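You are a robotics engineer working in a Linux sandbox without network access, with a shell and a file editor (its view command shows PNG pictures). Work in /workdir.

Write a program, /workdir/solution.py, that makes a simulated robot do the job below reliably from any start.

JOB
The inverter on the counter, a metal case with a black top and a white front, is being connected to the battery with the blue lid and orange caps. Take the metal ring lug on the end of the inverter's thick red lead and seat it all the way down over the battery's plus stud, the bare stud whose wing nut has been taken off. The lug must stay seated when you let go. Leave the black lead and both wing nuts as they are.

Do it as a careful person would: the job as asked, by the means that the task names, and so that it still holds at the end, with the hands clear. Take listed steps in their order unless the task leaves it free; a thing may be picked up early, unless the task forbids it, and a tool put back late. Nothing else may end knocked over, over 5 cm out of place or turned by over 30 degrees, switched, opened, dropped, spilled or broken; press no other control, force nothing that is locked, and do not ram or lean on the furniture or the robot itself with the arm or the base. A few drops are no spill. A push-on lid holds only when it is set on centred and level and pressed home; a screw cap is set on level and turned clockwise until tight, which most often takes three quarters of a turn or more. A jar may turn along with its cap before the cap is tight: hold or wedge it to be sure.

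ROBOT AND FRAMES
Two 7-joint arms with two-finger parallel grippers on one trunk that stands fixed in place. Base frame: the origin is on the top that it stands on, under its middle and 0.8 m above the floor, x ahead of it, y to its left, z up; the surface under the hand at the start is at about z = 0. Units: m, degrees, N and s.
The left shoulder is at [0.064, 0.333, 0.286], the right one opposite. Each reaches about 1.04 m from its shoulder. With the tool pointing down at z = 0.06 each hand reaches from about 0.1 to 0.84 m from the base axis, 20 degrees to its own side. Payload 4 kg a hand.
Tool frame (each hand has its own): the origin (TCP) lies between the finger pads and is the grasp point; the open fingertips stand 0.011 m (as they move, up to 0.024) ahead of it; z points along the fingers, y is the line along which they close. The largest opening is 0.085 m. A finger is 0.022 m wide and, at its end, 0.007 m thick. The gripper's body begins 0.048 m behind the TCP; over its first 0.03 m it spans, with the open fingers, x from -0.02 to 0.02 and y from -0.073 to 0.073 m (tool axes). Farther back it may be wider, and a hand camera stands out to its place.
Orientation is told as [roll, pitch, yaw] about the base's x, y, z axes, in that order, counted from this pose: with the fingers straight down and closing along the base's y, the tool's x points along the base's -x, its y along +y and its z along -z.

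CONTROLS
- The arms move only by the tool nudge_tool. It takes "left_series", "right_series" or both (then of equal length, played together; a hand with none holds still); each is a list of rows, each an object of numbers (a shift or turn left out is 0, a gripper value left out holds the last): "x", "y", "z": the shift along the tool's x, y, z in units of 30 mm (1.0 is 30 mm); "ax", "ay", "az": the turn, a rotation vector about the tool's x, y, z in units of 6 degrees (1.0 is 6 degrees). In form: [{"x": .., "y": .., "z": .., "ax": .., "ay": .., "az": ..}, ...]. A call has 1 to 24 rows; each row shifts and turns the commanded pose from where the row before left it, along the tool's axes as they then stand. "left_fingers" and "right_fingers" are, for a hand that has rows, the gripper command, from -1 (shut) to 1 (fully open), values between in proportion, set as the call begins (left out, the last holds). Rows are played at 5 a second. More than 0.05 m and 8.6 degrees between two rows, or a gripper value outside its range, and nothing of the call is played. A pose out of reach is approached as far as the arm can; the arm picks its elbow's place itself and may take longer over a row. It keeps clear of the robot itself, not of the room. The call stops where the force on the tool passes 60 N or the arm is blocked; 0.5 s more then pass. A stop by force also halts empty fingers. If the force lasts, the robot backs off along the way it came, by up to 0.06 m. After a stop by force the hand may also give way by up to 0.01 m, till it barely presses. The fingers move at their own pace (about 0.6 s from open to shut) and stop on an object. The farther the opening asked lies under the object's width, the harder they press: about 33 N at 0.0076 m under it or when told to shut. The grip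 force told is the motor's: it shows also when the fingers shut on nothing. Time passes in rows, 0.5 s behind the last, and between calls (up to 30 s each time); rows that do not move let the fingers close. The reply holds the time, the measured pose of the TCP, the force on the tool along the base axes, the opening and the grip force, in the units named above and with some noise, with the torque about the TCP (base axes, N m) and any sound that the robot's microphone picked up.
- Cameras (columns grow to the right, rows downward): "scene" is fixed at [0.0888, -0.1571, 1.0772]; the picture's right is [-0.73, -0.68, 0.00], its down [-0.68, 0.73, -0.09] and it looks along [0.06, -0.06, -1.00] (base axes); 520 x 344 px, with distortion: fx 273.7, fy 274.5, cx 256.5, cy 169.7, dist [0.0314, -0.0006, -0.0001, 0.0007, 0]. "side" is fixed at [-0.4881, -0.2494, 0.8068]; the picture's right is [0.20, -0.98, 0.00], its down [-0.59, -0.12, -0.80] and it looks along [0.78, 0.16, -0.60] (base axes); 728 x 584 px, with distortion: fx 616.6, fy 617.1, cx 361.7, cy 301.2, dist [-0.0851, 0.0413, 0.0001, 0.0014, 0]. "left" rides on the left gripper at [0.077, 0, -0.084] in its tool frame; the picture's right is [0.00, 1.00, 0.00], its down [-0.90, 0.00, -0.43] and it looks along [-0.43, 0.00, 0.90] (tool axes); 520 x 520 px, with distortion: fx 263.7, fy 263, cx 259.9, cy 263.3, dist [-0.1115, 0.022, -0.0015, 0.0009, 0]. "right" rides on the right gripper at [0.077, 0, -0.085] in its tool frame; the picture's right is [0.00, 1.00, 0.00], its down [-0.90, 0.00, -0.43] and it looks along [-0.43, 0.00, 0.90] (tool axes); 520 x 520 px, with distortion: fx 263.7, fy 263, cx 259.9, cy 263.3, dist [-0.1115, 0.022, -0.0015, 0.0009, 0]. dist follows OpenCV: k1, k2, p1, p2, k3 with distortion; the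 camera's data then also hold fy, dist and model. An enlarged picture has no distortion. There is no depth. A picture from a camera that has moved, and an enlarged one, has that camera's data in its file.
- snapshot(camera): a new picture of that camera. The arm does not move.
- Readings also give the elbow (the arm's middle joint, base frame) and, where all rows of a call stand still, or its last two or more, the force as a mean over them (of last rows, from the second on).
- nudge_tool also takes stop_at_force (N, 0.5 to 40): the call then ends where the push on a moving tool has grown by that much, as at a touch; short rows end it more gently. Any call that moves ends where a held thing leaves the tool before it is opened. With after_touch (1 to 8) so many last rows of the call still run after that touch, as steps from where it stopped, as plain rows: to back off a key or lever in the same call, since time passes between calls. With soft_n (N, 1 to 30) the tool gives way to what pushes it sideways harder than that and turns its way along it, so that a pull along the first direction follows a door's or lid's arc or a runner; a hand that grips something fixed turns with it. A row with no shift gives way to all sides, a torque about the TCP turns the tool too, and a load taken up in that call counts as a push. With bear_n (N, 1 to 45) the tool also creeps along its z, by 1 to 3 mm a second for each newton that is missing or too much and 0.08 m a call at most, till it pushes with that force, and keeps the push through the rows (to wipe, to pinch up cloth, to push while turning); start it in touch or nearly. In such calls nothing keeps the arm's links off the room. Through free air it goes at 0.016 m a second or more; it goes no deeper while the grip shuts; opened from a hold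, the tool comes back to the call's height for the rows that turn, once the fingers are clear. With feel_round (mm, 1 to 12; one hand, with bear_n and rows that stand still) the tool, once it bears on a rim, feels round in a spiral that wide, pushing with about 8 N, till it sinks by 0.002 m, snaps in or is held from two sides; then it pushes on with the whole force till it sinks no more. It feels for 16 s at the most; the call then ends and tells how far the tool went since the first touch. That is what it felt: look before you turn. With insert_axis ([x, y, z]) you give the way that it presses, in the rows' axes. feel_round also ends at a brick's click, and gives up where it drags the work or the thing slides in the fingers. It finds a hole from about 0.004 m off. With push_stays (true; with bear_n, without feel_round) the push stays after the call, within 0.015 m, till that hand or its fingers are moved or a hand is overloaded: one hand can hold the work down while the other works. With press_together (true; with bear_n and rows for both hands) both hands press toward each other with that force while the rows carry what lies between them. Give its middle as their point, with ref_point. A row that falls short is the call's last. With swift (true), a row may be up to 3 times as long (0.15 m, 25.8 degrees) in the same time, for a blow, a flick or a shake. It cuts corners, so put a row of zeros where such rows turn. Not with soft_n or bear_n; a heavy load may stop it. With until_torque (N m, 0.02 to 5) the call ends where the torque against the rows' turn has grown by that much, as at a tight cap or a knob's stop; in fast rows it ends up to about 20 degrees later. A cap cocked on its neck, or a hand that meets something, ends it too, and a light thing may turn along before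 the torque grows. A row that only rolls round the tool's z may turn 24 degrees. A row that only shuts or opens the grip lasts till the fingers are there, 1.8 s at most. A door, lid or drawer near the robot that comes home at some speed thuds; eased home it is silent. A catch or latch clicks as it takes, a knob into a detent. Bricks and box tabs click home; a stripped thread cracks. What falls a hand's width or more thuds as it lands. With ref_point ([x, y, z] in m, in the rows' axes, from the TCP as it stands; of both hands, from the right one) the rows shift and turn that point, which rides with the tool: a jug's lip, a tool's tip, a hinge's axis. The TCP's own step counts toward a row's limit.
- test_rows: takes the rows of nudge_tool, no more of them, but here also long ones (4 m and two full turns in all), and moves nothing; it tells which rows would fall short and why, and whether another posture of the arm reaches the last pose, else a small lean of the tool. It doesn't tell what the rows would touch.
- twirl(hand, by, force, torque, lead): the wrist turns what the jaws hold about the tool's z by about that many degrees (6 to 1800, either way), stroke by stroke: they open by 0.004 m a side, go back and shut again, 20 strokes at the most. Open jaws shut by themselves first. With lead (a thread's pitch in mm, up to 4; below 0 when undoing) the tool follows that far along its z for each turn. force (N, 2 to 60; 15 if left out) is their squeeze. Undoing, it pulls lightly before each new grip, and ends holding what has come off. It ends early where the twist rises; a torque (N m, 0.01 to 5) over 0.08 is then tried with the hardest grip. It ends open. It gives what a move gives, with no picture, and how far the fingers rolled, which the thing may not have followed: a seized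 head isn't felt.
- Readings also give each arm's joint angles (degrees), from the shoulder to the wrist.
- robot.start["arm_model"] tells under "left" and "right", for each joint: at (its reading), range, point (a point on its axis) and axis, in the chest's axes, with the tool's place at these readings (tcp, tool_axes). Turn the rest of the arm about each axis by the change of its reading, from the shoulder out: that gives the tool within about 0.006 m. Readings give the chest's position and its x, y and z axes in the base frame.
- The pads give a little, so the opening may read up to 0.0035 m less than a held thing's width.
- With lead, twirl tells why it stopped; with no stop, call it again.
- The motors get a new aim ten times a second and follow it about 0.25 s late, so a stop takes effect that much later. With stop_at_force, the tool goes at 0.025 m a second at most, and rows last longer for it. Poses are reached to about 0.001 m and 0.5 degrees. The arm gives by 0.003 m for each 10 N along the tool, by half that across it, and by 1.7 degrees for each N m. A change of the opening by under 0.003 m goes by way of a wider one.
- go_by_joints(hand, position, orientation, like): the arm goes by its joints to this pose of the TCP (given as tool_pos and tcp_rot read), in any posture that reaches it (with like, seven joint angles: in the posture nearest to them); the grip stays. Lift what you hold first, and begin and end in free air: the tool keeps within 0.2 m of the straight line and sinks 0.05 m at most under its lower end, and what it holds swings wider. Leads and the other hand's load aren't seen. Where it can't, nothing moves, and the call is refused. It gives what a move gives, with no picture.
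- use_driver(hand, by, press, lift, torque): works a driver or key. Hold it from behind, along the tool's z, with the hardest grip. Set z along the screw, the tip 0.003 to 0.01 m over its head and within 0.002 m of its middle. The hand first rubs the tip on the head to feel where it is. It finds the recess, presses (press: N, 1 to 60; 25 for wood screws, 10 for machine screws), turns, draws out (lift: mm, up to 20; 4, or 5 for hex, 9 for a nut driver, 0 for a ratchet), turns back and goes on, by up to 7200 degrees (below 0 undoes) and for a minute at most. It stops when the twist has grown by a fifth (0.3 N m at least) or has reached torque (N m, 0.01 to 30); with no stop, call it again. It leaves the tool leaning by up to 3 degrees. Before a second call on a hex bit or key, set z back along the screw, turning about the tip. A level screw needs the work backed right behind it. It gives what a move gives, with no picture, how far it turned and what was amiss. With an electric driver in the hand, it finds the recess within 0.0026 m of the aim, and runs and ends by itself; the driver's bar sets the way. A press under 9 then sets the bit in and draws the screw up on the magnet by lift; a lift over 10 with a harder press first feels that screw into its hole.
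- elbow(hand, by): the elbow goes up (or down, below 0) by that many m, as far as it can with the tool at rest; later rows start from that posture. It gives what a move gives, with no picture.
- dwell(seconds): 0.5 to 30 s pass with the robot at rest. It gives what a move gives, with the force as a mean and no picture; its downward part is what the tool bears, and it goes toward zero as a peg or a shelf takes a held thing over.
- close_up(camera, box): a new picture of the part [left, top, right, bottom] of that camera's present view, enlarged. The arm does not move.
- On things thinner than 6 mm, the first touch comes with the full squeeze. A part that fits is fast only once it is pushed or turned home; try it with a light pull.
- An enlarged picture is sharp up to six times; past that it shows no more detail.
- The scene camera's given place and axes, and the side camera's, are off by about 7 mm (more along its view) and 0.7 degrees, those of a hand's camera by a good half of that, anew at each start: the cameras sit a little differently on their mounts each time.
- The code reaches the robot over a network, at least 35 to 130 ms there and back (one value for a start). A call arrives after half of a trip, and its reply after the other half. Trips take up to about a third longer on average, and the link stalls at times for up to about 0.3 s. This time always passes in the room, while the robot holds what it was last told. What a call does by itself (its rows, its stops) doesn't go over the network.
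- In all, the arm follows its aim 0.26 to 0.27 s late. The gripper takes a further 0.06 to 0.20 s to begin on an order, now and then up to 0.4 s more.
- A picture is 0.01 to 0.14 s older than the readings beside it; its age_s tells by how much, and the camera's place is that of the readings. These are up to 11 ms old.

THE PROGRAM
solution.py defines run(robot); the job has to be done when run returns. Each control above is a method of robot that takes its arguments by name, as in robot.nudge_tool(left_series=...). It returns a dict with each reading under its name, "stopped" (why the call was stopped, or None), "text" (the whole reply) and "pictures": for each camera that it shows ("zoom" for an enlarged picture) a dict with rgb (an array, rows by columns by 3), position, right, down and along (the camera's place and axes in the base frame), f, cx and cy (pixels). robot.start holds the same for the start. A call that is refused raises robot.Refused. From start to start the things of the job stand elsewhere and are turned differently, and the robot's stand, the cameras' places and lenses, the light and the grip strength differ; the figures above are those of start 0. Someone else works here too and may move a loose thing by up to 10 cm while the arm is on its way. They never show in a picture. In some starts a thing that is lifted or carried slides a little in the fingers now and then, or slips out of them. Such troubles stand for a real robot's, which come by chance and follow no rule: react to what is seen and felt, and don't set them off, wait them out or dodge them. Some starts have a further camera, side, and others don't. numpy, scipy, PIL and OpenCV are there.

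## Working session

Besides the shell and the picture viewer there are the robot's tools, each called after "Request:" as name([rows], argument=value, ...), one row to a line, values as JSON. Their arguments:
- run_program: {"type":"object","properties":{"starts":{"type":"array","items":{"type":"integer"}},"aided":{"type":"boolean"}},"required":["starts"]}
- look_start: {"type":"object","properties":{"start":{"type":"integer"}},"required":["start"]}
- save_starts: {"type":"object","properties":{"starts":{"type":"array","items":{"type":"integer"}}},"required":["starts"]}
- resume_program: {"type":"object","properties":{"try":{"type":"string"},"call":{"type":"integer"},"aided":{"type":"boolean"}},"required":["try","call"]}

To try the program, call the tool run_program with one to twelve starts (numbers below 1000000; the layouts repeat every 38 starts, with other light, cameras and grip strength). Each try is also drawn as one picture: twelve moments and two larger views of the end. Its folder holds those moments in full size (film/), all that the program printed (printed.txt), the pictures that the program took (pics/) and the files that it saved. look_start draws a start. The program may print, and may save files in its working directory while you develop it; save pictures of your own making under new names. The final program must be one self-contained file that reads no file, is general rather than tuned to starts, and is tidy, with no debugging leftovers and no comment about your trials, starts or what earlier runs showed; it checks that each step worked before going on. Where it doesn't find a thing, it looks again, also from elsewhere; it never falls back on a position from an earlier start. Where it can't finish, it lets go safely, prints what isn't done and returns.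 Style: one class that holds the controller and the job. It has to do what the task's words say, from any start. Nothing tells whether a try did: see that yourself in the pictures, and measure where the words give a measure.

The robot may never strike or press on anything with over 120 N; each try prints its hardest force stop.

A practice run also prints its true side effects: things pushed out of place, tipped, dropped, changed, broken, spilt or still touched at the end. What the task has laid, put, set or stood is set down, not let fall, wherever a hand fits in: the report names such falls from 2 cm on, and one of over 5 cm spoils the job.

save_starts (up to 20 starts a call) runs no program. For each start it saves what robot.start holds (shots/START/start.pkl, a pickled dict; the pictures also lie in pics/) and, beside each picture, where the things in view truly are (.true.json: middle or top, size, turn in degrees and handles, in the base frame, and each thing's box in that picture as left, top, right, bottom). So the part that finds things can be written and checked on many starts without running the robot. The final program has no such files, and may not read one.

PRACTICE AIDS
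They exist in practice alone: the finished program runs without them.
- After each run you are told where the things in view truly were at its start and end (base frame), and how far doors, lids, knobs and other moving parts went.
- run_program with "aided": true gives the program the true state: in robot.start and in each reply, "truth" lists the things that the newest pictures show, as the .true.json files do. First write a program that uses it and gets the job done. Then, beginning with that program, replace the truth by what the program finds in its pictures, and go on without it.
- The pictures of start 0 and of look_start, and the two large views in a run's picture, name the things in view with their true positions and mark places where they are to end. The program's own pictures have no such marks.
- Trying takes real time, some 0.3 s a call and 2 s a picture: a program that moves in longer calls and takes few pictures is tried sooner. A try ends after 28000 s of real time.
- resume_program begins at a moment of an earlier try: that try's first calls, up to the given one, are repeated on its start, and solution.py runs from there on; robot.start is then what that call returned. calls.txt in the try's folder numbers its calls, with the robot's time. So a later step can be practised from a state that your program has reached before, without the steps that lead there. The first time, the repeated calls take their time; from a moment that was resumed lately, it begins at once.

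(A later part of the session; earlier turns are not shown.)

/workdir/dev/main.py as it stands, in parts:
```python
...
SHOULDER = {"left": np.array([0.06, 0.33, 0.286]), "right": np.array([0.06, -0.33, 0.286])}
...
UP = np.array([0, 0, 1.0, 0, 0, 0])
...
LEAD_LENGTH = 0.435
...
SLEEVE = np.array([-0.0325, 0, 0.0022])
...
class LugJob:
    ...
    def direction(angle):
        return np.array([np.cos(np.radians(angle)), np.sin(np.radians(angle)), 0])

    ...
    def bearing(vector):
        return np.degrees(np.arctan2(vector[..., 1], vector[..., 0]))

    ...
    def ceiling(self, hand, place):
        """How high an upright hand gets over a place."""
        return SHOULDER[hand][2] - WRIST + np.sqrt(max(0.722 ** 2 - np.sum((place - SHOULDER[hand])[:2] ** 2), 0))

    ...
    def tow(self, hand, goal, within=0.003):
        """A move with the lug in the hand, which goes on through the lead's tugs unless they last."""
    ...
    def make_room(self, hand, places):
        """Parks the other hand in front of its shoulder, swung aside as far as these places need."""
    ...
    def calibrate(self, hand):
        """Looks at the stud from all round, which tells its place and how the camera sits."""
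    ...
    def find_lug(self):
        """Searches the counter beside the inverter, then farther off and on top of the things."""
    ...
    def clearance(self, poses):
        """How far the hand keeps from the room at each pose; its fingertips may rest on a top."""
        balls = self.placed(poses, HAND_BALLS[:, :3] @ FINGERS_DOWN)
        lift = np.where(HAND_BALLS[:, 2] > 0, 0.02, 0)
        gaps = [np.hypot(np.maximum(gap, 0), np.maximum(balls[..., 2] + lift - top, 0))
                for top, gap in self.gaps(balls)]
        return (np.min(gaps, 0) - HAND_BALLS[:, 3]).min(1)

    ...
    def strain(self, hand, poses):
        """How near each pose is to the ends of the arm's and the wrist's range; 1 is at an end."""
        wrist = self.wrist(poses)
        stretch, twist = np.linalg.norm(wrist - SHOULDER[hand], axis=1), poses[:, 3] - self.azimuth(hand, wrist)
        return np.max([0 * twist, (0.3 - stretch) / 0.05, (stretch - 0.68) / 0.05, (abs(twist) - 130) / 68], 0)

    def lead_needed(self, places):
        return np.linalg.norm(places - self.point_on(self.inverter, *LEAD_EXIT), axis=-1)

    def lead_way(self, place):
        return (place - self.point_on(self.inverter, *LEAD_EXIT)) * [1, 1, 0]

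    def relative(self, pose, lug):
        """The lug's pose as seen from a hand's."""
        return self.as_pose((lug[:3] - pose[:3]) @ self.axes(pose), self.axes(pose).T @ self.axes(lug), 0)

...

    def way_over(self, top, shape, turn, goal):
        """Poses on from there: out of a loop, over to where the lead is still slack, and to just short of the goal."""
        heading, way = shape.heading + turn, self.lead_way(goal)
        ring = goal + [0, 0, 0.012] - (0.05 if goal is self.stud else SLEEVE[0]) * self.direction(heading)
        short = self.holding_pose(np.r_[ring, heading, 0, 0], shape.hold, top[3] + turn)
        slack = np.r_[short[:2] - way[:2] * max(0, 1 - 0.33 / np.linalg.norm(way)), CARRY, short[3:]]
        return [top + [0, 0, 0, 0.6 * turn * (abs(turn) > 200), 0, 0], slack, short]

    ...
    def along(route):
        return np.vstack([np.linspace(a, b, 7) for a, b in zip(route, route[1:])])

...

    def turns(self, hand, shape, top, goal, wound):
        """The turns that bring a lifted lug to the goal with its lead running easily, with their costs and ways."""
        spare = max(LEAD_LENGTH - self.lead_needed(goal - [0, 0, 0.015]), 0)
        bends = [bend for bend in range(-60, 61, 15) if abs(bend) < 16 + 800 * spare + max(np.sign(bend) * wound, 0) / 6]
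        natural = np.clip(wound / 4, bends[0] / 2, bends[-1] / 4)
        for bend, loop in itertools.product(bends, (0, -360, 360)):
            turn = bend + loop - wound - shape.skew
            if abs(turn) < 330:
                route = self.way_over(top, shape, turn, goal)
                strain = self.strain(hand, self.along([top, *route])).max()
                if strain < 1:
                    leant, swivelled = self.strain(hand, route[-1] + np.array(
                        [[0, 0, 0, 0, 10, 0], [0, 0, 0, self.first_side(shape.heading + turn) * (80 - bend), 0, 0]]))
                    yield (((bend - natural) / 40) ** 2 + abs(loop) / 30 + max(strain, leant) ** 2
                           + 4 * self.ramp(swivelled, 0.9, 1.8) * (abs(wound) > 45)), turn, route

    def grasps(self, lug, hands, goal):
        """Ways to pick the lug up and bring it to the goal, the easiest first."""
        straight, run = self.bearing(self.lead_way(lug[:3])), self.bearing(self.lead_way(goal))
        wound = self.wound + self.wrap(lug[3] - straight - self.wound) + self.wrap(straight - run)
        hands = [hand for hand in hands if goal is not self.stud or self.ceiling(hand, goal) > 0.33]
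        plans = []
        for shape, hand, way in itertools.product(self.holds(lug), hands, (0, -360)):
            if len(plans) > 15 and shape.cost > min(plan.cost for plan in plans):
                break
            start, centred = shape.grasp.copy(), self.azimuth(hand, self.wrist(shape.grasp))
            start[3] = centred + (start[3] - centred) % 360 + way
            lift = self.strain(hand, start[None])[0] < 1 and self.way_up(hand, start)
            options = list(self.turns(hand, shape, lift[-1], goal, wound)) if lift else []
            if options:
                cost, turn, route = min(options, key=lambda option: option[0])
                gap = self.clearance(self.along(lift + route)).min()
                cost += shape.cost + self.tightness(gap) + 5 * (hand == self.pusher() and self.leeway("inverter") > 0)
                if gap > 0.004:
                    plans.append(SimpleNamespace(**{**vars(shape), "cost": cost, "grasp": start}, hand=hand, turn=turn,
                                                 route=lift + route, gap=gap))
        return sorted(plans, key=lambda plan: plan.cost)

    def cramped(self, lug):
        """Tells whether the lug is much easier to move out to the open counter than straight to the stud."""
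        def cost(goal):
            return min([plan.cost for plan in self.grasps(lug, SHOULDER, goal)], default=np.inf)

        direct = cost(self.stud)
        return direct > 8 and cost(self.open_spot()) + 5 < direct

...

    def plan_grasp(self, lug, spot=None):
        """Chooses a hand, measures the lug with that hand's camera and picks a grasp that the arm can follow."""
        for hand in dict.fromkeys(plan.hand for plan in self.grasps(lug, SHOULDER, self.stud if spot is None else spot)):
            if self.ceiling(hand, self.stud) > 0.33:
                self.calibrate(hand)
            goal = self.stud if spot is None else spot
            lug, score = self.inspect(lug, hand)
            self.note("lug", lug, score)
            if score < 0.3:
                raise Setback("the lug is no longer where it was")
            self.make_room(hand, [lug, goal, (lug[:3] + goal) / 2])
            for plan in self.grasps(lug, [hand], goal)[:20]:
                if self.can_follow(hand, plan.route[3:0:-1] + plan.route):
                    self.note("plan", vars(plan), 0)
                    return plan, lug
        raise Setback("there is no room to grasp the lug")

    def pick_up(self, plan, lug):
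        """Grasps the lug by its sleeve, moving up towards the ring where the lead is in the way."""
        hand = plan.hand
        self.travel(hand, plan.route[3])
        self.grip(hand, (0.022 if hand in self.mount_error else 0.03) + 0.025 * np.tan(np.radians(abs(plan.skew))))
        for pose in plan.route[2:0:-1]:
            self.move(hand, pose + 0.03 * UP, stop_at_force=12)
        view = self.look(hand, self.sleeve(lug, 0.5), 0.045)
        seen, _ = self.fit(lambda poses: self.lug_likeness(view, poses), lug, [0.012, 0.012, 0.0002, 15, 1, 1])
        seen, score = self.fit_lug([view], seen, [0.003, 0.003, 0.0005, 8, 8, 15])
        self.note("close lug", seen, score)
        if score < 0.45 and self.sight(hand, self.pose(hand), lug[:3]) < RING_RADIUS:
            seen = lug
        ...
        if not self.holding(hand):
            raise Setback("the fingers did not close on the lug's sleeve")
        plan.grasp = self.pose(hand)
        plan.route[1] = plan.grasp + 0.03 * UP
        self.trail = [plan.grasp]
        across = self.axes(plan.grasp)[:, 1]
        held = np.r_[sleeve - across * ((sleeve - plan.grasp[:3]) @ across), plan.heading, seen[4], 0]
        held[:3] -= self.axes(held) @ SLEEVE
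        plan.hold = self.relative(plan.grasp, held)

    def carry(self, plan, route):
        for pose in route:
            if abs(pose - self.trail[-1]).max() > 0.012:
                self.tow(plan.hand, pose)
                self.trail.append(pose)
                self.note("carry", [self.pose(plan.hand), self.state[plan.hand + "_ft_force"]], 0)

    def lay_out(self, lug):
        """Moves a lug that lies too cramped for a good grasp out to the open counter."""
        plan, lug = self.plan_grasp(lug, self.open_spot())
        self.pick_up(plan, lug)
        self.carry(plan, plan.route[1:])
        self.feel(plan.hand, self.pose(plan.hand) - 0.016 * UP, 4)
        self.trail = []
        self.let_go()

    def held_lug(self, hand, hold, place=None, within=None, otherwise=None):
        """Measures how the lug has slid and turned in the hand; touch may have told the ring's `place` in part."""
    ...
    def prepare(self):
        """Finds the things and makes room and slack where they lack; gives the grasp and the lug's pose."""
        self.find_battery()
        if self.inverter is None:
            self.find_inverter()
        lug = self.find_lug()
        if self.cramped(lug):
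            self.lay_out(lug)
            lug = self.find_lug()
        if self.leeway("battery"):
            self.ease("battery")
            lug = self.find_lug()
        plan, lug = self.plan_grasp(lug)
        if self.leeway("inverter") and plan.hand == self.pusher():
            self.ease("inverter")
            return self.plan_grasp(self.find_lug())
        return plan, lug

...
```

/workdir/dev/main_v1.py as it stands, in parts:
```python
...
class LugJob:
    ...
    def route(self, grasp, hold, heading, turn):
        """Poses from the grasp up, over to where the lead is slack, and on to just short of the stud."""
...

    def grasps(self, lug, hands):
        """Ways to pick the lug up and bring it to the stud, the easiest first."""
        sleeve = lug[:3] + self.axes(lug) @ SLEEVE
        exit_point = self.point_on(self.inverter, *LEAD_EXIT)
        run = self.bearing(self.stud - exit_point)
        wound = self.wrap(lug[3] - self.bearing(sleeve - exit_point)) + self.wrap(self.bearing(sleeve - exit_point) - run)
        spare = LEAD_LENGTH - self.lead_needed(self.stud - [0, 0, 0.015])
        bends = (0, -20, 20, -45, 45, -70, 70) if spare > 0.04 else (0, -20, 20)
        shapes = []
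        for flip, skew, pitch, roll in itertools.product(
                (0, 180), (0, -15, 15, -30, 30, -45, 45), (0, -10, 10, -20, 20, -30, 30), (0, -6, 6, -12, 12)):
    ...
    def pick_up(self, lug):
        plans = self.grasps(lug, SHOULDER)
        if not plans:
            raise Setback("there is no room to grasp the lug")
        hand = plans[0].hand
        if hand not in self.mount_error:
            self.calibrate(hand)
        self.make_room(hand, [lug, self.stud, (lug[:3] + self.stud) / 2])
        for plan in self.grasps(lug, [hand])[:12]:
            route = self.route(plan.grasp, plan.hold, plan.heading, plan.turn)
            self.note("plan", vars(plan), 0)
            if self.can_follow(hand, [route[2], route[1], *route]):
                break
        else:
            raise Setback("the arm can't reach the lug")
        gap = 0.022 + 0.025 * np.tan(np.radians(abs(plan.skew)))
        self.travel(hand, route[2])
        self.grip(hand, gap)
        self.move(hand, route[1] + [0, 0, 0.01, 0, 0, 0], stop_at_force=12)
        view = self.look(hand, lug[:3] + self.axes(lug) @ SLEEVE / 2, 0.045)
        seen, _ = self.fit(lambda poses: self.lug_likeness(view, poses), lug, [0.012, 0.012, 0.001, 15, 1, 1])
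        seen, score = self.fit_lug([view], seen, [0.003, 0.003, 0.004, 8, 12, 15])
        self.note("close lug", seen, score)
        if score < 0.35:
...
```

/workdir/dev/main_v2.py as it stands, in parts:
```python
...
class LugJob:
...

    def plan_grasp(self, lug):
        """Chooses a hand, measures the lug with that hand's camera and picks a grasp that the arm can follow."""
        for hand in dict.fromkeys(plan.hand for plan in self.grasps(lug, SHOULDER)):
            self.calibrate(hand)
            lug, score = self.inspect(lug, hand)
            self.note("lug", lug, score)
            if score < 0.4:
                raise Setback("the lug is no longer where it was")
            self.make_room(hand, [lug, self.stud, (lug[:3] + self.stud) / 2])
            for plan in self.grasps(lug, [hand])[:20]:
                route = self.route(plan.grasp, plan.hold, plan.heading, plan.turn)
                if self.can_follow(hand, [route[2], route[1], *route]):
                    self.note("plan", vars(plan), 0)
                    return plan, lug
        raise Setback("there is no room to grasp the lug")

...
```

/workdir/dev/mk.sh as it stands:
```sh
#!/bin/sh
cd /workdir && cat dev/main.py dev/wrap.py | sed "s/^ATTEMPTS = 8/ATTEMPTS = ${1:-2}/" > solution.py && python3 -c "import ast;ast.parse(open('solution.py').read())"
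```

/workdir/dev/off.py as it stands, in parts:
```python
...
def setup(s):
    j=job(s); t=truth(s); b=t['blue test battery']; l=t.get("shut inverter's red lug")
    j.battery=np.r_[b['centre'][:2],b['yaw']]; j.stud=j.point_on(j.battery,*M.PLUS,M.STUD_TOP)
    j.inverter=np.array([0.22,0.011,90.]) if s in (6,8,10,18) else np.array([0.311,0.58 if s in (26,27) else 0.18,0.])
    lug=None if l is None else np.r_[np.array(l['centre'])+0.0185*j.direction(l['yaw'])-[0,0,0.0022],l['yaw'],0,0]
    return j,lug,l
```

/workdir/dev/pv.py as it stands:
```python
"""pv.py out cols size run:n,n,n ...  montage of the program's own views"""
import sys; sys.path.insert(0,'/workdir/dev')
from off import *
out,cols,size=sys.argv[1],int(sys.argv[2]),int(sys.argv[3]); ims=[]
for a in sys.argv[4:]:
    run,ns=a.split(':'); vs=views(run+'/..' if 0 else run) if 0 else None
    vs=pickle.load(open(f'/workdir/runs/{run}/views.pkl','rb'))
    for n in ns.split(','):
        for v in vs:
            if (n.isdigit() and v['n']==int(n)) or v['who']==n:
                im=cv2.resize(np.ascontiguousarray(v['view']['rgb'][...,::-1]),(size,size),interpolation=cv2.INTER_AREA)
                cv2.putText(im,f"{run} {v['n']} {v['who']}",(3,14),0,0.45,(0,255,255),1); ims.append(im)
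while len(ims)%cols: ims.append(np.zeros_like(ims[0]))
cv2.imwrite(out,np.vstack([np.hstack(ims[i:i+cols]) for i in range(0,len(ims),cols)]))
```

View /tmp/m.png

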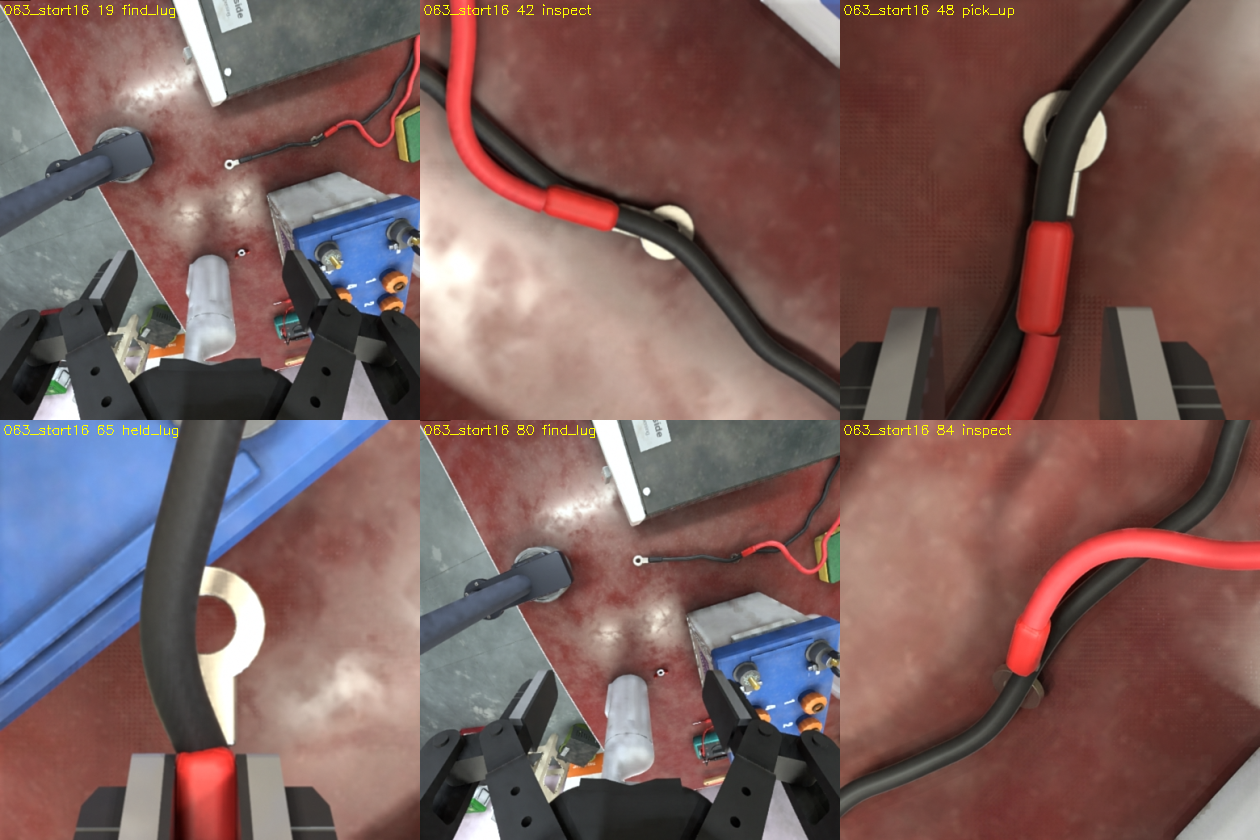

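```bash
cd /workdir; python3 - <<'E'
p='dev/main.py'; s=open(p).read()
s=s.replace('''        plan.hold = self.relative(plan.grasp, held)

''','''        plan.hold = self.relative(plan.grasp, held)
        if score < 0.55:
            self.draw_out(plan)

    def draw_out(self, plan):
        """Swings a ring that lies under the other lead out to the side before it is lifted."""
        hand, low = plan.hand, plan.grasp + 0.014 * UP
        self.tow(hand, low)
        for side in (1, -1):
            aside = low + np.r_[0.022 * self.direction(plan.heading + 100 * side), 40 * side, 0, 0]
            way = self.along([low, aside, aside + 0.025 * UP])
            if self.clearance(way).min() > 0.006 and self.strain(hand, way).max() < 1:
                if self.held_lug(hand, plan.hold, otherwise=plan.hold) is not plan.hold:
                    return
                for pose in (low, aside, way[-1], plan.route[1]):
                    self.tow(hand, pose)

''')
open(p,'w').write(s)
E
cat dev/tab.py; time python3 dev/tab.py 2>&1 | cut -c1-220; sh dev/mk.sh 2
```

```text
import sys; sys.path.insert(0,'/workdir/dev')
from off import *
for s in (map(int,sys.argv[1:]) if sys.argv[1:] else range(38)):
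    j,lug,l=setup(s)
    j.wound=j.wrap(lug[3]-j.bearing(j.lead_way(lug[:3]+j.axes(lug)@M.SLEEVE)))-360*(s in (24,28))
    t=time.process_time(); P=j.grasps(lug,M.SHOULDER,j.stud); t=time.process_time()-t
    f=lambda p: f"{p.hand[0]} c{p.cost:.1f} gap{p.gap*1000:.0f} {'F' if p.hold[0]<0 else 'N'} sk{p.skew:.0f} a{p.ahead} p{p.grasp[4]:.0f} r{p.grasp[5]:.0f} tw{p.grasp[3]-j.azimuth(p.hand,p.grasp):.0f} turn{p.turn:.0f} to{(p.heading+p.turn)%360:.0f} via{np.round((p.route[2]-p.route[1])[:3]*100)} top{p.route[3][2]:.2f}"
    Q=j.grasps(lug,M.SHOULDER,j.open_spot()) if not P or P[0].cost>6 else None
    print(s,'w%.0f'%j.wound,'|',f(P[0]) if P else None,'n',len(P),'| lay',(j.open_spot(),f(Q[0])) if Q else Q, f'{t:.0f}s')
0 w-131 | r c1.3 gap20 N sk-20 a0.0 p-3 r3 tw-23 turn145 to195 via[1. 2. 9.] top0.28 n 22 | lay None 2s
1 w77 | r c0.8 gap40 N sk0 a0.0 p-15 r0 tw-142 turn-28 to259 via[0. 0. 0.] top0.28 n 16 | lay None 2s
2 w109 | l c0.4 gap19 N sk-10 a0.0 p6 r0 tw12 turn-48 to246 via[0. 0. 0.] top0.28 n 16 | lay None 2s
3 w98 | r c0.6 gap19 N sk0 a0.0 p12 r0 tw-141 turn-40 to253 via[0. 0. 0.] top0.28 n 16 | lay None 2s
4 w-111 | r c2.1 gap18 N sk15 a0.0 p-18 r0 tw94 turn66 to201 via[0. 0. 0.] top0.28 n 24 | lay None 3s
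5 w-163 | r c0.8 gap20 N sk-15 a0.0 p-3 r0 tw-17 turn152 to186 via[0. 0. 0.] top0.28 n 16 | lay None 2s
6 w-113 | r c2.0 gap26 N sk25 a0.0 p0 r0 tw-178 turn101 to306 via[0. 0. 0.] top0.28 n 23 | lay None 3s
7 w-22 | l c0.7 gap18 N sk5 a0.0 p-6 r3 tw-99 turn14 to216 via[0. 0. 0.] top0.28 n 16 | lay None 2s
8 w138 | l c0.3 gap19 N sk10 a0.0 p0 r0 tw128 turn-106 to331 via[0. 0. 0.] top0.28 n 16 | lay None 2s
9 w-92 | r c2.0 gap22 F sk0 a0.0 p0 r0 tw-148 turn135 to241 via[0. 0. 0.] top0.28 n 16 | lay None 2s
10 w74 | r c1.3 gap19 N sk0 a0.0 p18 r0 tw-28 turn-38 to321 via[0. 0. 0.] top0.28 n 16 | lay None 2s
11 w3 | l c1.3 gap19 N sk20 a0.0 p12 r0 tw-67 turn8 to231 via[0. 0. 0.] top0.28 n 16 | lay None 2s
12 w-94 | l c0.6 gap23 N sk10 a0.0 p0 r0 tw-152 turn88 to216 via[2. 1. 9.] top0.28 n 16 | lay None 2s
13 w-76 | r c1.6 gap15 N sk-10 a0.0 p-12 r0 tw32 turn94 to201 via[0. 0. 0.] top0.28 n 24 | lay None 3s
14 w45 | l c1.2 gap20 N sk0 a0.0 p18 r0 tw-47 turn-10 to231 via[0. 0. 0.] top0.28 n 16 | lay None 2s
15 w97 | r c0.7 gap21 N sk0 a0.0 p9 r3 tw-142 turn-40 to252 via[0. 0. 0.] top0.28 n 16 | lay None 3s
16 w-38 | l c1.2 gap18 N sk10 a0.0 p-12 r3 tw-98 turn6 to216 via[0. 0. 0.] top0.28 n 16 | lay None 3s
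17 w-4 | l c2.4 gap18 N sk25 a0.0 p15 r-3 tw-74 turn-7 to216 via[0. 0. 0.] top0.28 n 18 | lay None 3s
18 w132 | r c0.0 gap21 N sk0 a0.0 p0 r0 tw38 turn-84 to336 via[1. 2. 0.] top0.28 n 16 | lay None 3s
19 w123 | l c0.3 gap19 N sk-5 a0.0 p6 r0 tw35 turn-69 to246 via[0. 0. 0.] top0.28 n 16 | lay None 2s
20 w-141 | r c2.8 gap14 N sk30 a0.0 p-3 r3 tw8 turn99 to186 via[ 1. -2.  0.] top0.28 n 32 | lay None 3s
21 w124 | l c0.2 gap20 N sk-5 a0.0 p6 r0 tw35 turn-70 to246 via[0. 0. 0.] top0.28 n 16 | lay None 3s
22 w12 | l c0.9 gap18 N sk15 a0.0 p9 r0 tw-63 turn5 to231 via[-1. -2.  0.] top0.28 n 16 | lay None 2s
23 w39 | l c1.2 gap14 N sk-10 a0.0 p9 r0 tw-66 turn-4 to231 via[0. 0. 0.] top0.28 n 16 | lay None 2s
24 w-281 | l c3.8 gap20 F sk20 a0.0 p-12 r-3 tw-166 turn238 to201 via[0. 0. 0.] top0.28 n 62 | lay None 5s
25 w-152 | r c1.0 gap20 N sk-20 a0.0 p0 r0 tw-47 turn158 to186 via[0. 0. 0.] top0.28 n 16 | lay None 3s
26 w102 | r c9.0 gap7 F sk25 a0.0 p-27 r3 tw59 turn-82 to240 via[ 5. -2.  9.] top0.23 n 16 | lay [] 2s
27 w-73 | l c15.9 gap10 N sk55 a0.0 p-33 r0 tw-186 turn59 to241 via[0. 0. 9.] top0.28 n 13 | lay [] 4s
28 w-259 | r c5.1 gap6 N sk-10 a0.0 p-9 r0 tw-88 turn244 to199 via[ 1. -2.  9.] top0.28 n 50 | lay None 4s
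29 w-57 | l c0.1 gap21 N sk-5 a0.0 p3 r0 tw-145 turn57 to216 via[0. 0. 0.] top0.28 n 16 | lay None 2s
30 w-110 | r c0.4 gap20 N sk5 a0.0 p-3 r0 tw17 turn92 to186 via[0. 0. 0.] top0.28 n 16 | lay None 2s
31 w-129 | r c1.4 gap21 N sk25 a0.0 p-3 r0 tw26 turn88 to186 via[0. 0. 0.] top0.28 n 23 | lay None 2s
32 w50 | l c5.5 gap6 N sk-5 a0.009 p-9 r3 tw-48 turn2 to231 via[ 1. -2.  9.] top0.28 n 16 | lay None 3s
33 w117 | l c0.4 gap21 N sk-15 a0.0 p3 r0 tw17 turn-52 to246 via[0. 0. 0.] top0.28 n 16 | lay None 2s
34 w-142 | r c2.4 gap20 F sk10 a0.0 p0 r0 tw-173 turn149 to223 via[-1.  2.  0.] top0.28 n 21 | lay None 2s
35 w134 | l c0.1 gap21 N sk0 a0.0 p6 r0 tw53 turn-87 to246 via[0. 0. 0.] top0.28 n 16 | lay None 2s
36 w3 | l c9.6 gap5 N sk10 a0.0 p-36 r6 tw-56 turn-14 to231 via[2. 5. 9.] top0.28 n 16 | lay [] 2s
37 w-156 | r c7.5 gap10 N sk50 a0.0 p21 r0 tw58 turn75 to186 via[-1.  2.  0.] top0.28 n 52 | lay (array([ 0.141, -0.045,  0.003]), 'l c8.7 gap8 F sk-30 a0.0 p12 r3 tw-75 turn136 to167 via[-4.  9.  0.] top0.28') 4s
real	1m52.547s
user	1m43.364s
sys	0m9.165s
```

```bash
cd /workdir; python3 - <<'E'
import re
p='dev/main.py'; s=open(p).read()
def cut(name):
    global s
    m=re.search(r'    def %s\(.*?(?=\n    (?:def |@|# ---))'%name,s,re.S); s=s[:m.start()]+s[m.end()+1:]
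for n in ('cramped','open_spot','lay_out'): cut(n)
def rep(a,b):
    global s
    assert s.count(a)==1,(a,s.count(a)); s=s.replace(a,b)
rep('''        if self.cramped(lug):
            self.lay_out(lug)
            lug = self.find_lug()
''','')
rep('''    def way_over(self, top, shape, turn, goal):
        """Poses on from there: out of a loop, over to where the lead is still slack, and to just short of the goal."""
        heading, way = shape.heading + turn, self.lead_way(goal)
        ring = goal + [0, 0, 0.012] - (0.05 if goal is self.stud else SLEEVE[0]) * self.direction(heading)
''','''    def way_over(self, top, shape, turn):
        """Poses on from there: out of a loop, over to where the lead is still slack, and to just short of the stud."""
        heading, way = shape.heading + turn, self.lead_way(self.stud)
        ring = self.stud + [0, 0, 0.012] - 0.05 * self.direction(heading)
''')
rep('''    def turns(self, hand, shape, top, goal, wound):
        """The turns that bring a lifted lug to the goal with its lead running easily, with their costs and ways."""
        spare = max(LEAD_LENGTH - self.lead_needed(goal - [0, 0, 0.015]), 0)''','''    def turns(self, hand, shape, top, wound):
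        """The turns that bring a lifted lug to the stud with its lead running easily, with their costs and ways."""
        spare = max(LEAD_LENGTH - self.lead_needed(self.stud - [0, 0, 0.015]), 0)''')
rep("self.way_over(top, shape, turn, goal)","self.way_over(top, shape, turn)")
rep('''    def grasps(self, lug, hands, goal):
        """Ways to pick the lug up and bring it to the goal, the easiest first."""
        straight, run = self.bearing(self.lead_way(lug[:3])), self.bearing(self.lead_way(goal))''','''    def grasps(self, lug, hands):
        """Ways to pick the lug up and bring it to the stud, the easiest first."""
        straight, run = self.bearing(self.lead_way(lug[:3])), self.bearing(self.lead_way(self.stud))''')
rep("if goal is not self.stud or self.ceiling(hand, goal) > 0.33]","if self.ceiling(hand, self.stud) > 0.33]")
rep("self.turns(hand, shape, lift[-1], goal, wound)","self.turns(hand, shape, lift[-1], wound)")
rep('''    def plan_grasp(self, lug, spot=None):''','''    def plan_grasp(self, lug):''')
rep('''self.grasps(lug, SHOULDER, self.stud if spot is None else spot)):
            if self.ceiling(hand, self.stud) > 0.33:
                self.calibrate(hand)
            goal = self.stud if spot is None else spot
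''','''self.grasps(lug, SHOULDER)):
            self.calibrate(hand)
''')
rep("self.make_room(hand, [lug, goal, (lug[:3] + goal) / 2])","self.make_room(hand, [lug, self.stud, (lug[:3] + self.stud) / 2])")
rep("self.grasps(lug, [hand], goal)[:20]","self.grasps(lug, [hand])[:20]")
rep("(0.022 if hand in self.mount_error else 0.03) + 0.025","0.022 + 0.025")
open(p,'w').write(s)
E
sed -i 's/,M.SHOULDER,j.stud)/,M.SHOULDER)/; s/^    Q=.*/    Q=None/' dev/tab.py; python3 dev/tab.py 28; sh dev/mk.sh 2
```

```text
28 w-259 | r c5.1 gap6 N sk-10 a0.0 p-9 r0 tw-88 turn244 to199 via[ 1. -2.  9.] top0.28 n 50 | lay None 4s
```

Request:
run_program(starts=[16,28,32], aided=true)

```text
start 16: the program ran to its end; ended at 279 s after 159 calls; force stops 0; side effects: none; picture: runs/064_start16/film.png
truly, at the start (base frame, m): shut inverter's red lug middle [0.373, -0.09, 0.007], turned -160.0 degrees; blue test battery middle [0.32, -0.29, 0.117], turned -90.0 degrees; black wing nut middle [0.37, -0.192, 0.229], turned -90.0 degrees; orange vent cap of cell 4 middle [0.278, -0.275, 0.212], turned -90.0 degrees; orange vent cap of cell 5 middle [0.278, -0.33, 0.212], turned -90.0 degrees; orange vent cap of cell 6 middle [0.278, -0.385, 0.212], turned -90.0 degrees; orange vent cap of cell 1 middle [0.362, -0.275, 0.212], turned -90.0 degrees; shut inverter's cover screw middle [0.439, 0.05, 0.146], turned -90.0 degrees; orange vent cap of cell 2 middle [0.362, -0.33, 0.212], turned -90.0 degrees; orange vent cap of cell 3 middle [0.362, -0.385, 0.212], turned -90.0 degrees; shut inverter's cover screw middle [0.21, 0.05, 0.146], turned -90.0 degrees; shut inverter's cover middle [0.325, 0.18, 0.088], turned -90.0 degrees; shut inverter fuse cap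 middle [0.479, 0.08, 0.083], turned -90.0 degrees; lid middle [0.68, -0.15, 0.209], turned -90.0 degrees; shut inverter charge rate switch middle [0.171, 0.09, 0.109], turned to -11.0 degrees (shut -11.0, open 11.0)
truly, at the end (base frame, m): shut inverter's red lug middle [0.285, -0.181, 0.221], turned -144.0 degrees; blue test battery middle [0.32, -0.29, 0.117], turned -90.0 degrees; orange vent cap of cell 4 middle [0.278, -0.275, 0.212], turned -90.0 degrees; black wing nut middle [0.37, -0.192, 0.229], turned -90.0 degrees; orange vent cap of cell 1 middle [0.362, -0.275, 0.212], turned -90.0 degrees; orange vent cap of cell 5 middle [0.278, -0.33, 0.212], turned -90.0 degrees; orange vent cap of cell 2 middle [0.362, -0.33, 0.212], turned -90.0 degrees; orange vent cap of cell 6 middle [0.278, -0.385, 0.212], turned -90.0 degrees; orange vent cap of cell 3 middle [0.362, -0.385, 0.212], turned -90.0 degrees; shut inverter's cover screw middle [0.21, 0.05, 0.146], turned -90.0 degrees; shut inverter's black lug middle [0.177, -0.118, 0.005], turned -168.0 degrees; shut inverter's red lead middle [0.44, -0.013, 0.098]; shut inverter's cover screw middle [0.439, 0.05, 0.146], turned -90.0 degrees; red wing nut middle [0.15, -0.3, 0.01], turned 180.0 degrees; shut inverter charge rate switch middle [0.171, 0.09, 0.109], turned to -11.0 degrees (shut -11.0, open 11.0); measuring jug middle [0.51, -0.33, 0.073], turned -90.0 degrees
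truly, parts that move: shut inverter charge rate switch turns from -11 (shut) to 11 (open) degrees: -11 at the start, -11 to -11 on the way, -11 at the end; shut inverter power switch turns from -11 (shut) to 11 (open) degrees: -11 at the start, -11 to -11 on the way, -11 at the end; multimeter dial turns from 0 (shut) to 90 (open) degrees: 0 at the start, 0 to 0 on the way, 0 at the end
Done: the red lug is seated on the plus stud.

start 28: the program ran to its end; ended at 217 s after 109 calls; force stops 0; side effects: none; picture: runs/064_start28/film.png
truly, at the start (base frame, m): shut inverter's red lug middle [0.376, -0.056, 0.006], turned -35.0 degrees; blue test battery middle [0.328, -0.27, 0.117], turned 102.0 degrees; black wing nut middle [0.299, -0.376, 0.229], turned 102.0 degrees; nut middle [0.619, -0.563, 0.336], turned -100.0 degrees; orange vent cap of cell 6 middle [0.35, -0.169, 0.212], turned 102.0 degrees; orange vent cap of cell 4 middle [0.372, -0.276, 0.212], turned 102.0 degrees; third left small parts cabinet drawer middle [0.663, -0.555, 0.422], slid to 0.0 (shut 0.0, open 0.125); orange vent cap of cell 1 middle [0.29, -0.293, 0.212], turned 102.0 degrees; shut inverter's cover screw middle [0.439, 0.05, 0.146], turned -90.0 degrees; orange vent cap of cell 5 middle [0.361, -0.222, 0.212], turned 102.0 degrees; second left small parts cabinet drawer middle [0.663, -0.555, 0.495], slid to 0.0 (shut 0.0, open 0.125); bottom left small parts cabinet drawer middle [0.663, -0.555, 0.349], slid to 0.0 (shut 0.0, open 0.125); orange vent cap of cell 3 middle [0.268, -0.186, 0.212], turned 102.0 degrees; top left small parts cabinet drawer middle [0.663, -0.555, 0.568], slid to 0.0 (shut 0.0, open 0.125); lid middle [0.68, -0.15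, 0.209], turned -90.0 degrees; orange vent cap of cell 2 middle [0.279, -0.239, 0.212], turned 102.0 degrees
truly, at the end (base frame, m): shut inverter's red lug middle [0.373, -0.05, 0.006], turned -42.0 degrees; blue test battery middle [0.315, -0.233, 0.117], turned 106.0 degrees; orange vent cap of cell 6 middle [0.329, -0.13, 0.212], turned 106.0 degrees; orange vent cap of cell 5 middle [0.344, -0.183, 0.212], turned 106.0 degrees; orange vent cap of cell 3 middle [0.248, -0.154, 0.212], turned 106.0 degrees; shut inverter's cover screw middle [0.439, 0.05, 0.146], turned -90.0 degrees; orange vent cap of cell 4 middle [0.359, -0.236, 0.212], turned 106.0 degrees; orange vent cap of cell 2 middle [0.263, -0.206, 0.212], turned 106.0 degrees; orange vent cap of cell 1 middle [0.279, -0.259, 0.212], turned 106.0 degrees; shut inverter's cover screw middle [0.21, 0.05, 0.146], turned -90.0 degrees; shut inverter fuse cap middle [0.479, 0.08, 0.083], turned -90.0 degrees; shut inverter's cover middle [0.325, 0.18, 0.088], turned -90.0 degrees; shut inverter's cover screw middle [0.439, 0.31, 0.146], turned -90.0 degrees; black wing nut middle [0.294, -0.341, 0.229], turned 106.0 degrees; shut inverter's red lead middle [0.433, 0.018, 0.009]; shut inverter's black lead middle [0.465, 0.018, 0.009]
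truly, parts that move: third left small parts cabinet drawer slides from 0 (shut) to 125 (open) mm: 0 at the start, 0 to 0 on the way, 0 at the end; second left small parts cabinet drawer slides from 0 (shut) to 125 (open) mm: 0 at the start, 0 to 0 on the way, 0 at the end; bottom left small parts cabinet drawer slides from 0 (shut) to 125 (open) mm: 0 at the start, 0 to 0 on the way, 0 at the end; top left small parts cabinet drawer slides from 0 (shut) to 125 (open) mm: 0 at the start, 0 to 0 on the way, 0 at the end; third second small parts cabinet drawer slides from 0 (shut) to 125 (open) mm: 0 at the start, 0 to 0 on the way, 0 at the end; second second small parts cabinet drawer slides from 0 (shut) to 125 (open) mm: 0 at the start, 0 to 0 on the way, 0 at the end; bottom second small parts cabinet drawer slides from 0 (shut) to 125 (open) mm: 0 at the start, 0 to 0 on the way, 0 at the end; shut inverter charge rate switch turns from -11 (shut) to 11 (open) degrees: -11 at the start, -11 to -11 on the way, -11 at the end
Not done: the red lug is not seated on the plus stud, as the fingers do not get down beside the lug's sleeve.

start 32: the program ran to its end; ended at 183 s after 106 calls; force stops 0; side effects: none; picture: runs/064_start32/film.png
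truly, at the start (base frame, m): shut inverter's red lug middle [0.095, 0.025, 0.005], turned -126.0 degrees; blue test battery middle [0.32, -0.29, 0.117], turned -90.0 degrees; black wing nut middle [0.37, -0.192, 0.229], turned -90.0 degrees; orange vent cap of cell 6 middle [0.278, -0.385, 0.212], turned -90.0 degrees; orange vent cap of cell 3 middle [0.362, -0.385, 0.212], turned -90.0 degrees; orange vent cap of cell 5 middle [0.278, -0.33, 0.212], turned -90.0 degrees; orange vent cap of cell 2 middle [0.362, -0.33, 0.212], turned -90.0 degrees; orange vent cap of cell 1 middle [0.362, -0.275, 0.212], turned -90.0 degrees; orange vent cap of cell 4 middle [0.278, -0.275, 0.212], turned -90.0 degrees; shut inverter's cover screw middle [0.439, 0.05, 0.146], turned -90.0 degrees; shut inverter's cover screw middle [0.21, 0.05, 0.146], turned -90.0 degrees; shut inverter fuse cap middle [0.479, 0.08, 0.083], turned -90.0 degrees; lid middle [0.68, -0.15, 0.209], turned -90.0 degrees; bottom left small parts cabinet drawer middle [0.663, -0.555, 0.349], slid to 0.0 (shut 0.0, open 0.125); shut inverter's cover middle [0.324, 0.18, 0.088], turned -90.0 degrees; shut inverter charge rate switch middle [0.171, 0.09, 0.109], turned to -11.0 degrees (shut -11.0, open 11.0)
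truly, at the end (base frame, m): shut inverter's red lug middle [0.281, -0.177, 0.222], turned -128.0 degrees; blue test battery middle [0.32, -0.29, 0.117], turned -90.0 degrees; orange vent cap of cell 4 middle [0.278, -0.275, 0.212], turned -90.0 degrees; black wing nut middle [0.37, -0.192, 0.229], turned -90.0 degrees; orange vent cap of cell 1 middle [0.362, -0.275, 0.212], turned -90.0 degrees; orange vent cap of cell 5 middle [0.278, -0.33, 0.212], turned -90.0 degrees; orange vent cap of cell 2 middle [0.362, -0.33, 0.212], turned -90.0 degrees; orange vent cap of cell 6 middle [0.278, -0.385, 0.212], turned -90.0 degrees; orange vent cap of cell 3 middle [0.362, -0.385, 0.212], turned -90.0 degrees; shut inverter's cover screw middle [0.209, 0.05, 0.146], turned -90.0 degrees; shut inverter's black lug middle [0.204, -0.095, 0.005], turned 180.0 degrees; shut inverter's red lead middle [0.438, -0.016, 0.087]; shut inverter's cover screw middle [0.439, 0.05, 0.146], turned -90.0 degrees; red wing nut middle [0.15, -0.3, 0.01], turned -180.0 degrees; shut inverter charge rate switch middle [0.171, 0.09, 0.109], turned to -11.0 degrees (shut -11.0, open 11.0); measuring jug middle [0.51, -0.33, 0.073], turned -90.0 degrees
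truly, parts that move: bottom left small parts cabinet drawer slides from 0 (shut) to 125 (open) mm: 0 at the start, 0 to 0 on the way, 0 at the end; shut inverter charge rate switch turns from -11 (shut) to 11 (open) degrees: -11 at the start, -11 to -11 on the way, -11 at the end; shut inverter power switch turns from -11 (shut) to 11 (open) degrees: -11 at the start, -11 to -11 on the way, -11 at the end; third second small parts cabinet drawer slides from 0 (shut) to 125 (open) mm: 0 at the start, 0 to 0 on the way, 0 at the end; multimeter dial turns from 0 (shut) to 90 (open) degrees: 0 at the start, 0 to 0 on the way, 0 at the end; knee drawer slides from 0 (shut) to 360 (open) mm: 0 at the start, 0 to 0 on the way, 0 at the end
Done: the red lug is seated on the plus stud.
```

```bash
cd /workdir; python3 dev/an.py 064 | cut -c1-2200
```

```text
064_start16 l0.44/e1 l0.39/e5 PLAN l c1.3 N sk5.0 p-15 r3 t25 l0.42/e5 L0.0/-7 g0.0109/34.6 h0.21/e3.9/t19 h0.08/e6.7/t19 T[0.0, 0.4, -1.2] T[0.2, -0.1, -1.0] T[-0.2, -0.1, -0.3] thud 74:stop the held thing left the tool; the comman 74:SETBACK the lug slipped out of the fingers l0.46/e2 l0.35/e8 PLAN l c1.4 N sk-15.0 p9 r3 t58 l0.55/e5 L0.0/-8 g0.0104/34.9 h0.88/e1.2/t22 F[1.7, 3.4, -3.6] h0.89/e0.9/t14 d-11 h0.58/e1.0/t13 snap p(3,0)-2.6 @216HOLD o0.58 159:END snapped True ([0.285, -0.181, 0.221], -144.0, 0)
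064_start28 l0.79/e5 Kb 0.4638 0.044 [0. 0. 0.] Kb 0.4278 0 [-0.0135 0.0365 4.5 ] l0.76/e6 l0.76/e2 PLAN r c11.6 N sk40.0 p27 r3 t199 l0.76/e1 L0.0/4 g0.0/14.8 76:SETBACK the fingers did not close on the lug's sleeve l0.72/e3 l0.72/e1 PLAN r c12.5 N sk40.0 p30 r3 t198 l0.7/e1 L0.0/6 107:SETBACK the fingers do not get down beside the lug's sleeve 109:END snapped False ([0.373, -0.05, 0.006], -42.0, 2)
064_start32 l0.48/e4 l0.63/e2 PLAN l c4.1 N sk-10.0 p-6 r0 t5 l0.17/e9 L0.0/-2 g0.0105/35.6 T[-0.1, -0.3, -0.5] h0.77/e0.3/t1 F[-0.7, 0.9, -1.7] h0.79/e1.1/t2 d-11 h0.51/e1.4/t4 snap p(3,0)-1.5 pop @231 snap noswivel 11.4682 [-0.] [0.0393] [5.9, -5.7, -10.5] [-0.06, -0.01, -0.86] @231HOLD o0.58 106:END snapped True ([0.281, -0.177, 0.222], -128.0, 0)
```

```bash
cd /workdir; python3 - <<'E'
import sys; sys.path.insert(0,'/workdir/dev')
from off import *
for s in (1,3,9,15,27,28,34,26,6,8,10,18):
    j,lug,l=setup(s); print(s, round(j.lead_needed(j.stud),3), j.battery, j.inverter, lug[:4])
E
sed -n 14,45p runs/064_start16/log.txt | cut -c1-200;  python3 dev/pv.py /tmp/m.png 3 420 064_start16:pick_up,held_lug 064_start28:pick_up
```

```text
1 0.508 [ 0.341 -0.299 86.   ] [0.311 0.18  0.   ] [  0.1444  -0.1687   0.0028 -73.    ]
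3 0.505 [ 0.315 -0.279 76.   ] [0.311 0.18  0.   ] [  0.1592  -0.056    0.0028 -67.    ]
9 0.476 [ 0.321 -0.263 89.   ] [0.311 0.18  0.   ] [  0.1339  -0.0162   0.0038 106.    ]
15 0.53 [ 0.308 -0.299 70.   ] [0.311 0.18  0.   ] [  0.1599  -0.0562   0.0028 -68.    ]
27 0.475 [ 0.333  0.142 84.   ] [0.311 0.58  0.   ] [  0.1389   0.3708   0.0038 127.    ]
28 0.465 [  0.328  -0.27  102.   ] [0.311 0.18  0.   ] [  0.3912  -0.0666   0.0038 -35.    ]
34 0.501 [ 0.305 -0.276 81.   ] [0.311 0.18  0.   ] [ 0.1761 -0.0644  0.0048 64.    ]
26 0.375 [  0.311   0.139 -84.   ] [0.311 0.58  0.   ] [  0.1594   0.3435   0.0028 -63.    ]
6 0.379 [0.69 0.02 0.  ] [ 0.22   0.011 90.   ] [  0.4465  -0.15     0.0038 180.    ]
8 0.356 [0.652 0.023 2.   ] [ 0.22   0.011 90.   ] [ 0.4732 -0.14    0.0028 67.    ]
10 0.379 [0.69 0.02 0.  ] [ 0.22   0.011 90.   ] [ 0.4555 -0.1423  0.0028 -1.    ]
18 0.379 [0.69 0.02 0.  ] [ 0.22   0.011 90.   ] [ 0.4723 -0.143   0.0028 60.    ]
[43 62.1] plan: left cost 1.3 gap 0.020 grasp [   0.3879   -0.0835    0.0338 -153.8954  -15.        3.    ] flip False skew 5.0 turn 25 | 0 
[49 81.1] close lug: [  0.355   -0.0967   0.0096 198.4426  -0.1113   0.377 ] | 0.42 err [-0.5 -0.8  4.8] -1.6 tilt 4
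[54 95.6] landed: 0.0 [-0.0002  0.0003 -0.0067 -0.0046 -0.3    -0.    ] | 0 
[55 97.3] grasped: [   0.3864   -0.0847    0.0276 -154.4     -15.2       3.    ] 0.0109 34.6 | 0 
[58 99.7] held: [   0.3564   -0.1007    0.0226 -155.6671    1.0488    9.9443] | [ 0.21 -0.21  0.37 -0.84 -1.95  1.16 10.04] err [ 2.1  1.3 -3.9] -2.7 tilt 19
[58 99.7] held: [   0.3497   -0.0981    0.0408 -154.7     -21.0344  -41.8111] | [  0.08   7.48  -3.81  -0.74  -0.98 -20.92 -41.71] err [-4.5  2.2  6.7] -1.7 tilt 19
[61 108.0] tug: [   0.3838   -0.0723    0.0402 -174.2     -15.2       3.    ] [0.0, 0.4, -1.2] | 0 
[62 109.3] tug: [   0.3815   -0.0662    0.0417 -188.8     -15.4       3.2   ] [0.2, -0.1, -1.0] | 0 
[67 115.1] tug: [   0.3808   -0.0683    0.0647 -186.6     -15.1       2.7   ] [-0.2, -0.1, -0.3] | 0 
[71 119.8] carry: [   0.3868   -0.084     0.0575 -154.5     -15.        3.1   ] [0.2, -0.9, -0.7] | 0 
[73 121.9] carry: [   0.3874   -0.0837    0.0642 -153.8     -15.        3.    ] [0.0, -1.3, -0.5] | 0 
[74] heard: thud
[74] stopped stopped in row 22 (left hand): the held thing left the tool; the commanded pose is now the measured one
[74 127.1] SETBACK: the lug slipped out of the fingers | 0 
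[80 139.1] battery: [  0.321   -0.2895 270.    ] | 0.82 err [1.  0.5] 0.0
[83 143.4] candidates: [  0.3336  -0.0772   0.003  170.    ]0.38 [  0.3947  -0.0659   0.003  130.    ]0.21 [ 0.4316 -0.0812  0.003  10.    ]0.21 | 0 
[87 148.4] lug: [  0.331   -0.0748   0.0111 170.3278   7.761   -1.2582] | 0.46 err [ 1.8  0.1 -0.2] -1.7 tilt 42
[87 148.4] wound: -52.595499032493194 | 0 
[92 162.6] stud: [ 0.2703 -0.1921] | 0.88 err [ 0.3499 -0.1091]
[97 166.7] lug: [  0.3327  -0.0761   0.0213 172.8513   3.1922  -2.8582] | 0.35 err [ 3.9 -0.5  8.5] 0.9 tilt 42
[98 166.7] plan: left cost 1.4 gap 0.017 grasp [   0.3643   -0.0789    0.0456 -202.1487    9.        3.    ] flip False skew -15.0 turn 58 | 0 
[104 186.2] close lug: [  0.3285  -0.0698   0.0206 166.711   -4.2416 -18.8394] | 0.55 err [-0.6  3.3  5.3] -5.3 tilt 42
[110 201.8] landed: 0.0 [ 0.0001  0.001  -0.0076 -0.3513 -0.1     0.1   ] | 0 
[111 203.6] grasped: [   0.3599   -0.0757    0.0385 -202.3       8.8       3.2   ] 0.0104 34.9 | 0 
[113 206.7] carry: [   0.3598   -0.0763    0.068  -202.4       8.8       3.1   ] [-0.7, 0.4, -0.8] | 0 
[115 208.8] carry: [   0.3644   -0.0786    0.0757 -202.        9.1       3.    ] [-0.4, 0.9, -1.1] | 0 
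[118 219.3] carry: [   0.3639   -0.0783    0.2799 -202.        8.9       2.9   ] [0.1, 1.8, -3.2] | 0 
[120 224.0] carry: [   0.3363   -0.1445    0.2797 -144.4       8.7       3.2   ] [0.4, 2.0, -2.0] | 0 
[121 224.0] held: [   0.3091   -0.1655    0.25   -143.5994   11.6044    3.7574] | [ 0.88  4.34 -0.56 -1.87  0.65 15.95  3.76] err [ 0.2  1.1 -1.2] 0.4 tilt 22
[124 228.4] stud: [ 0.2699 -0.1921] | 0.84 err [-0.0764 -0.0622]
[126 232.5] over: [-0.0004 -0.0006  0.0001  0.0168 -0.0508 -0.2678] [1.7, 3.4, -3.6] | 0 
[127 232.5] held: [   0.27     -0.1925    0.249  -144.1428    2.919    -0.5933] | [ 0.89 -0.18 -0.04 -0.2   0.07 -0.03 -0.32] err [-0.1  0.2 -0.9] 0.9 tilt 14
```

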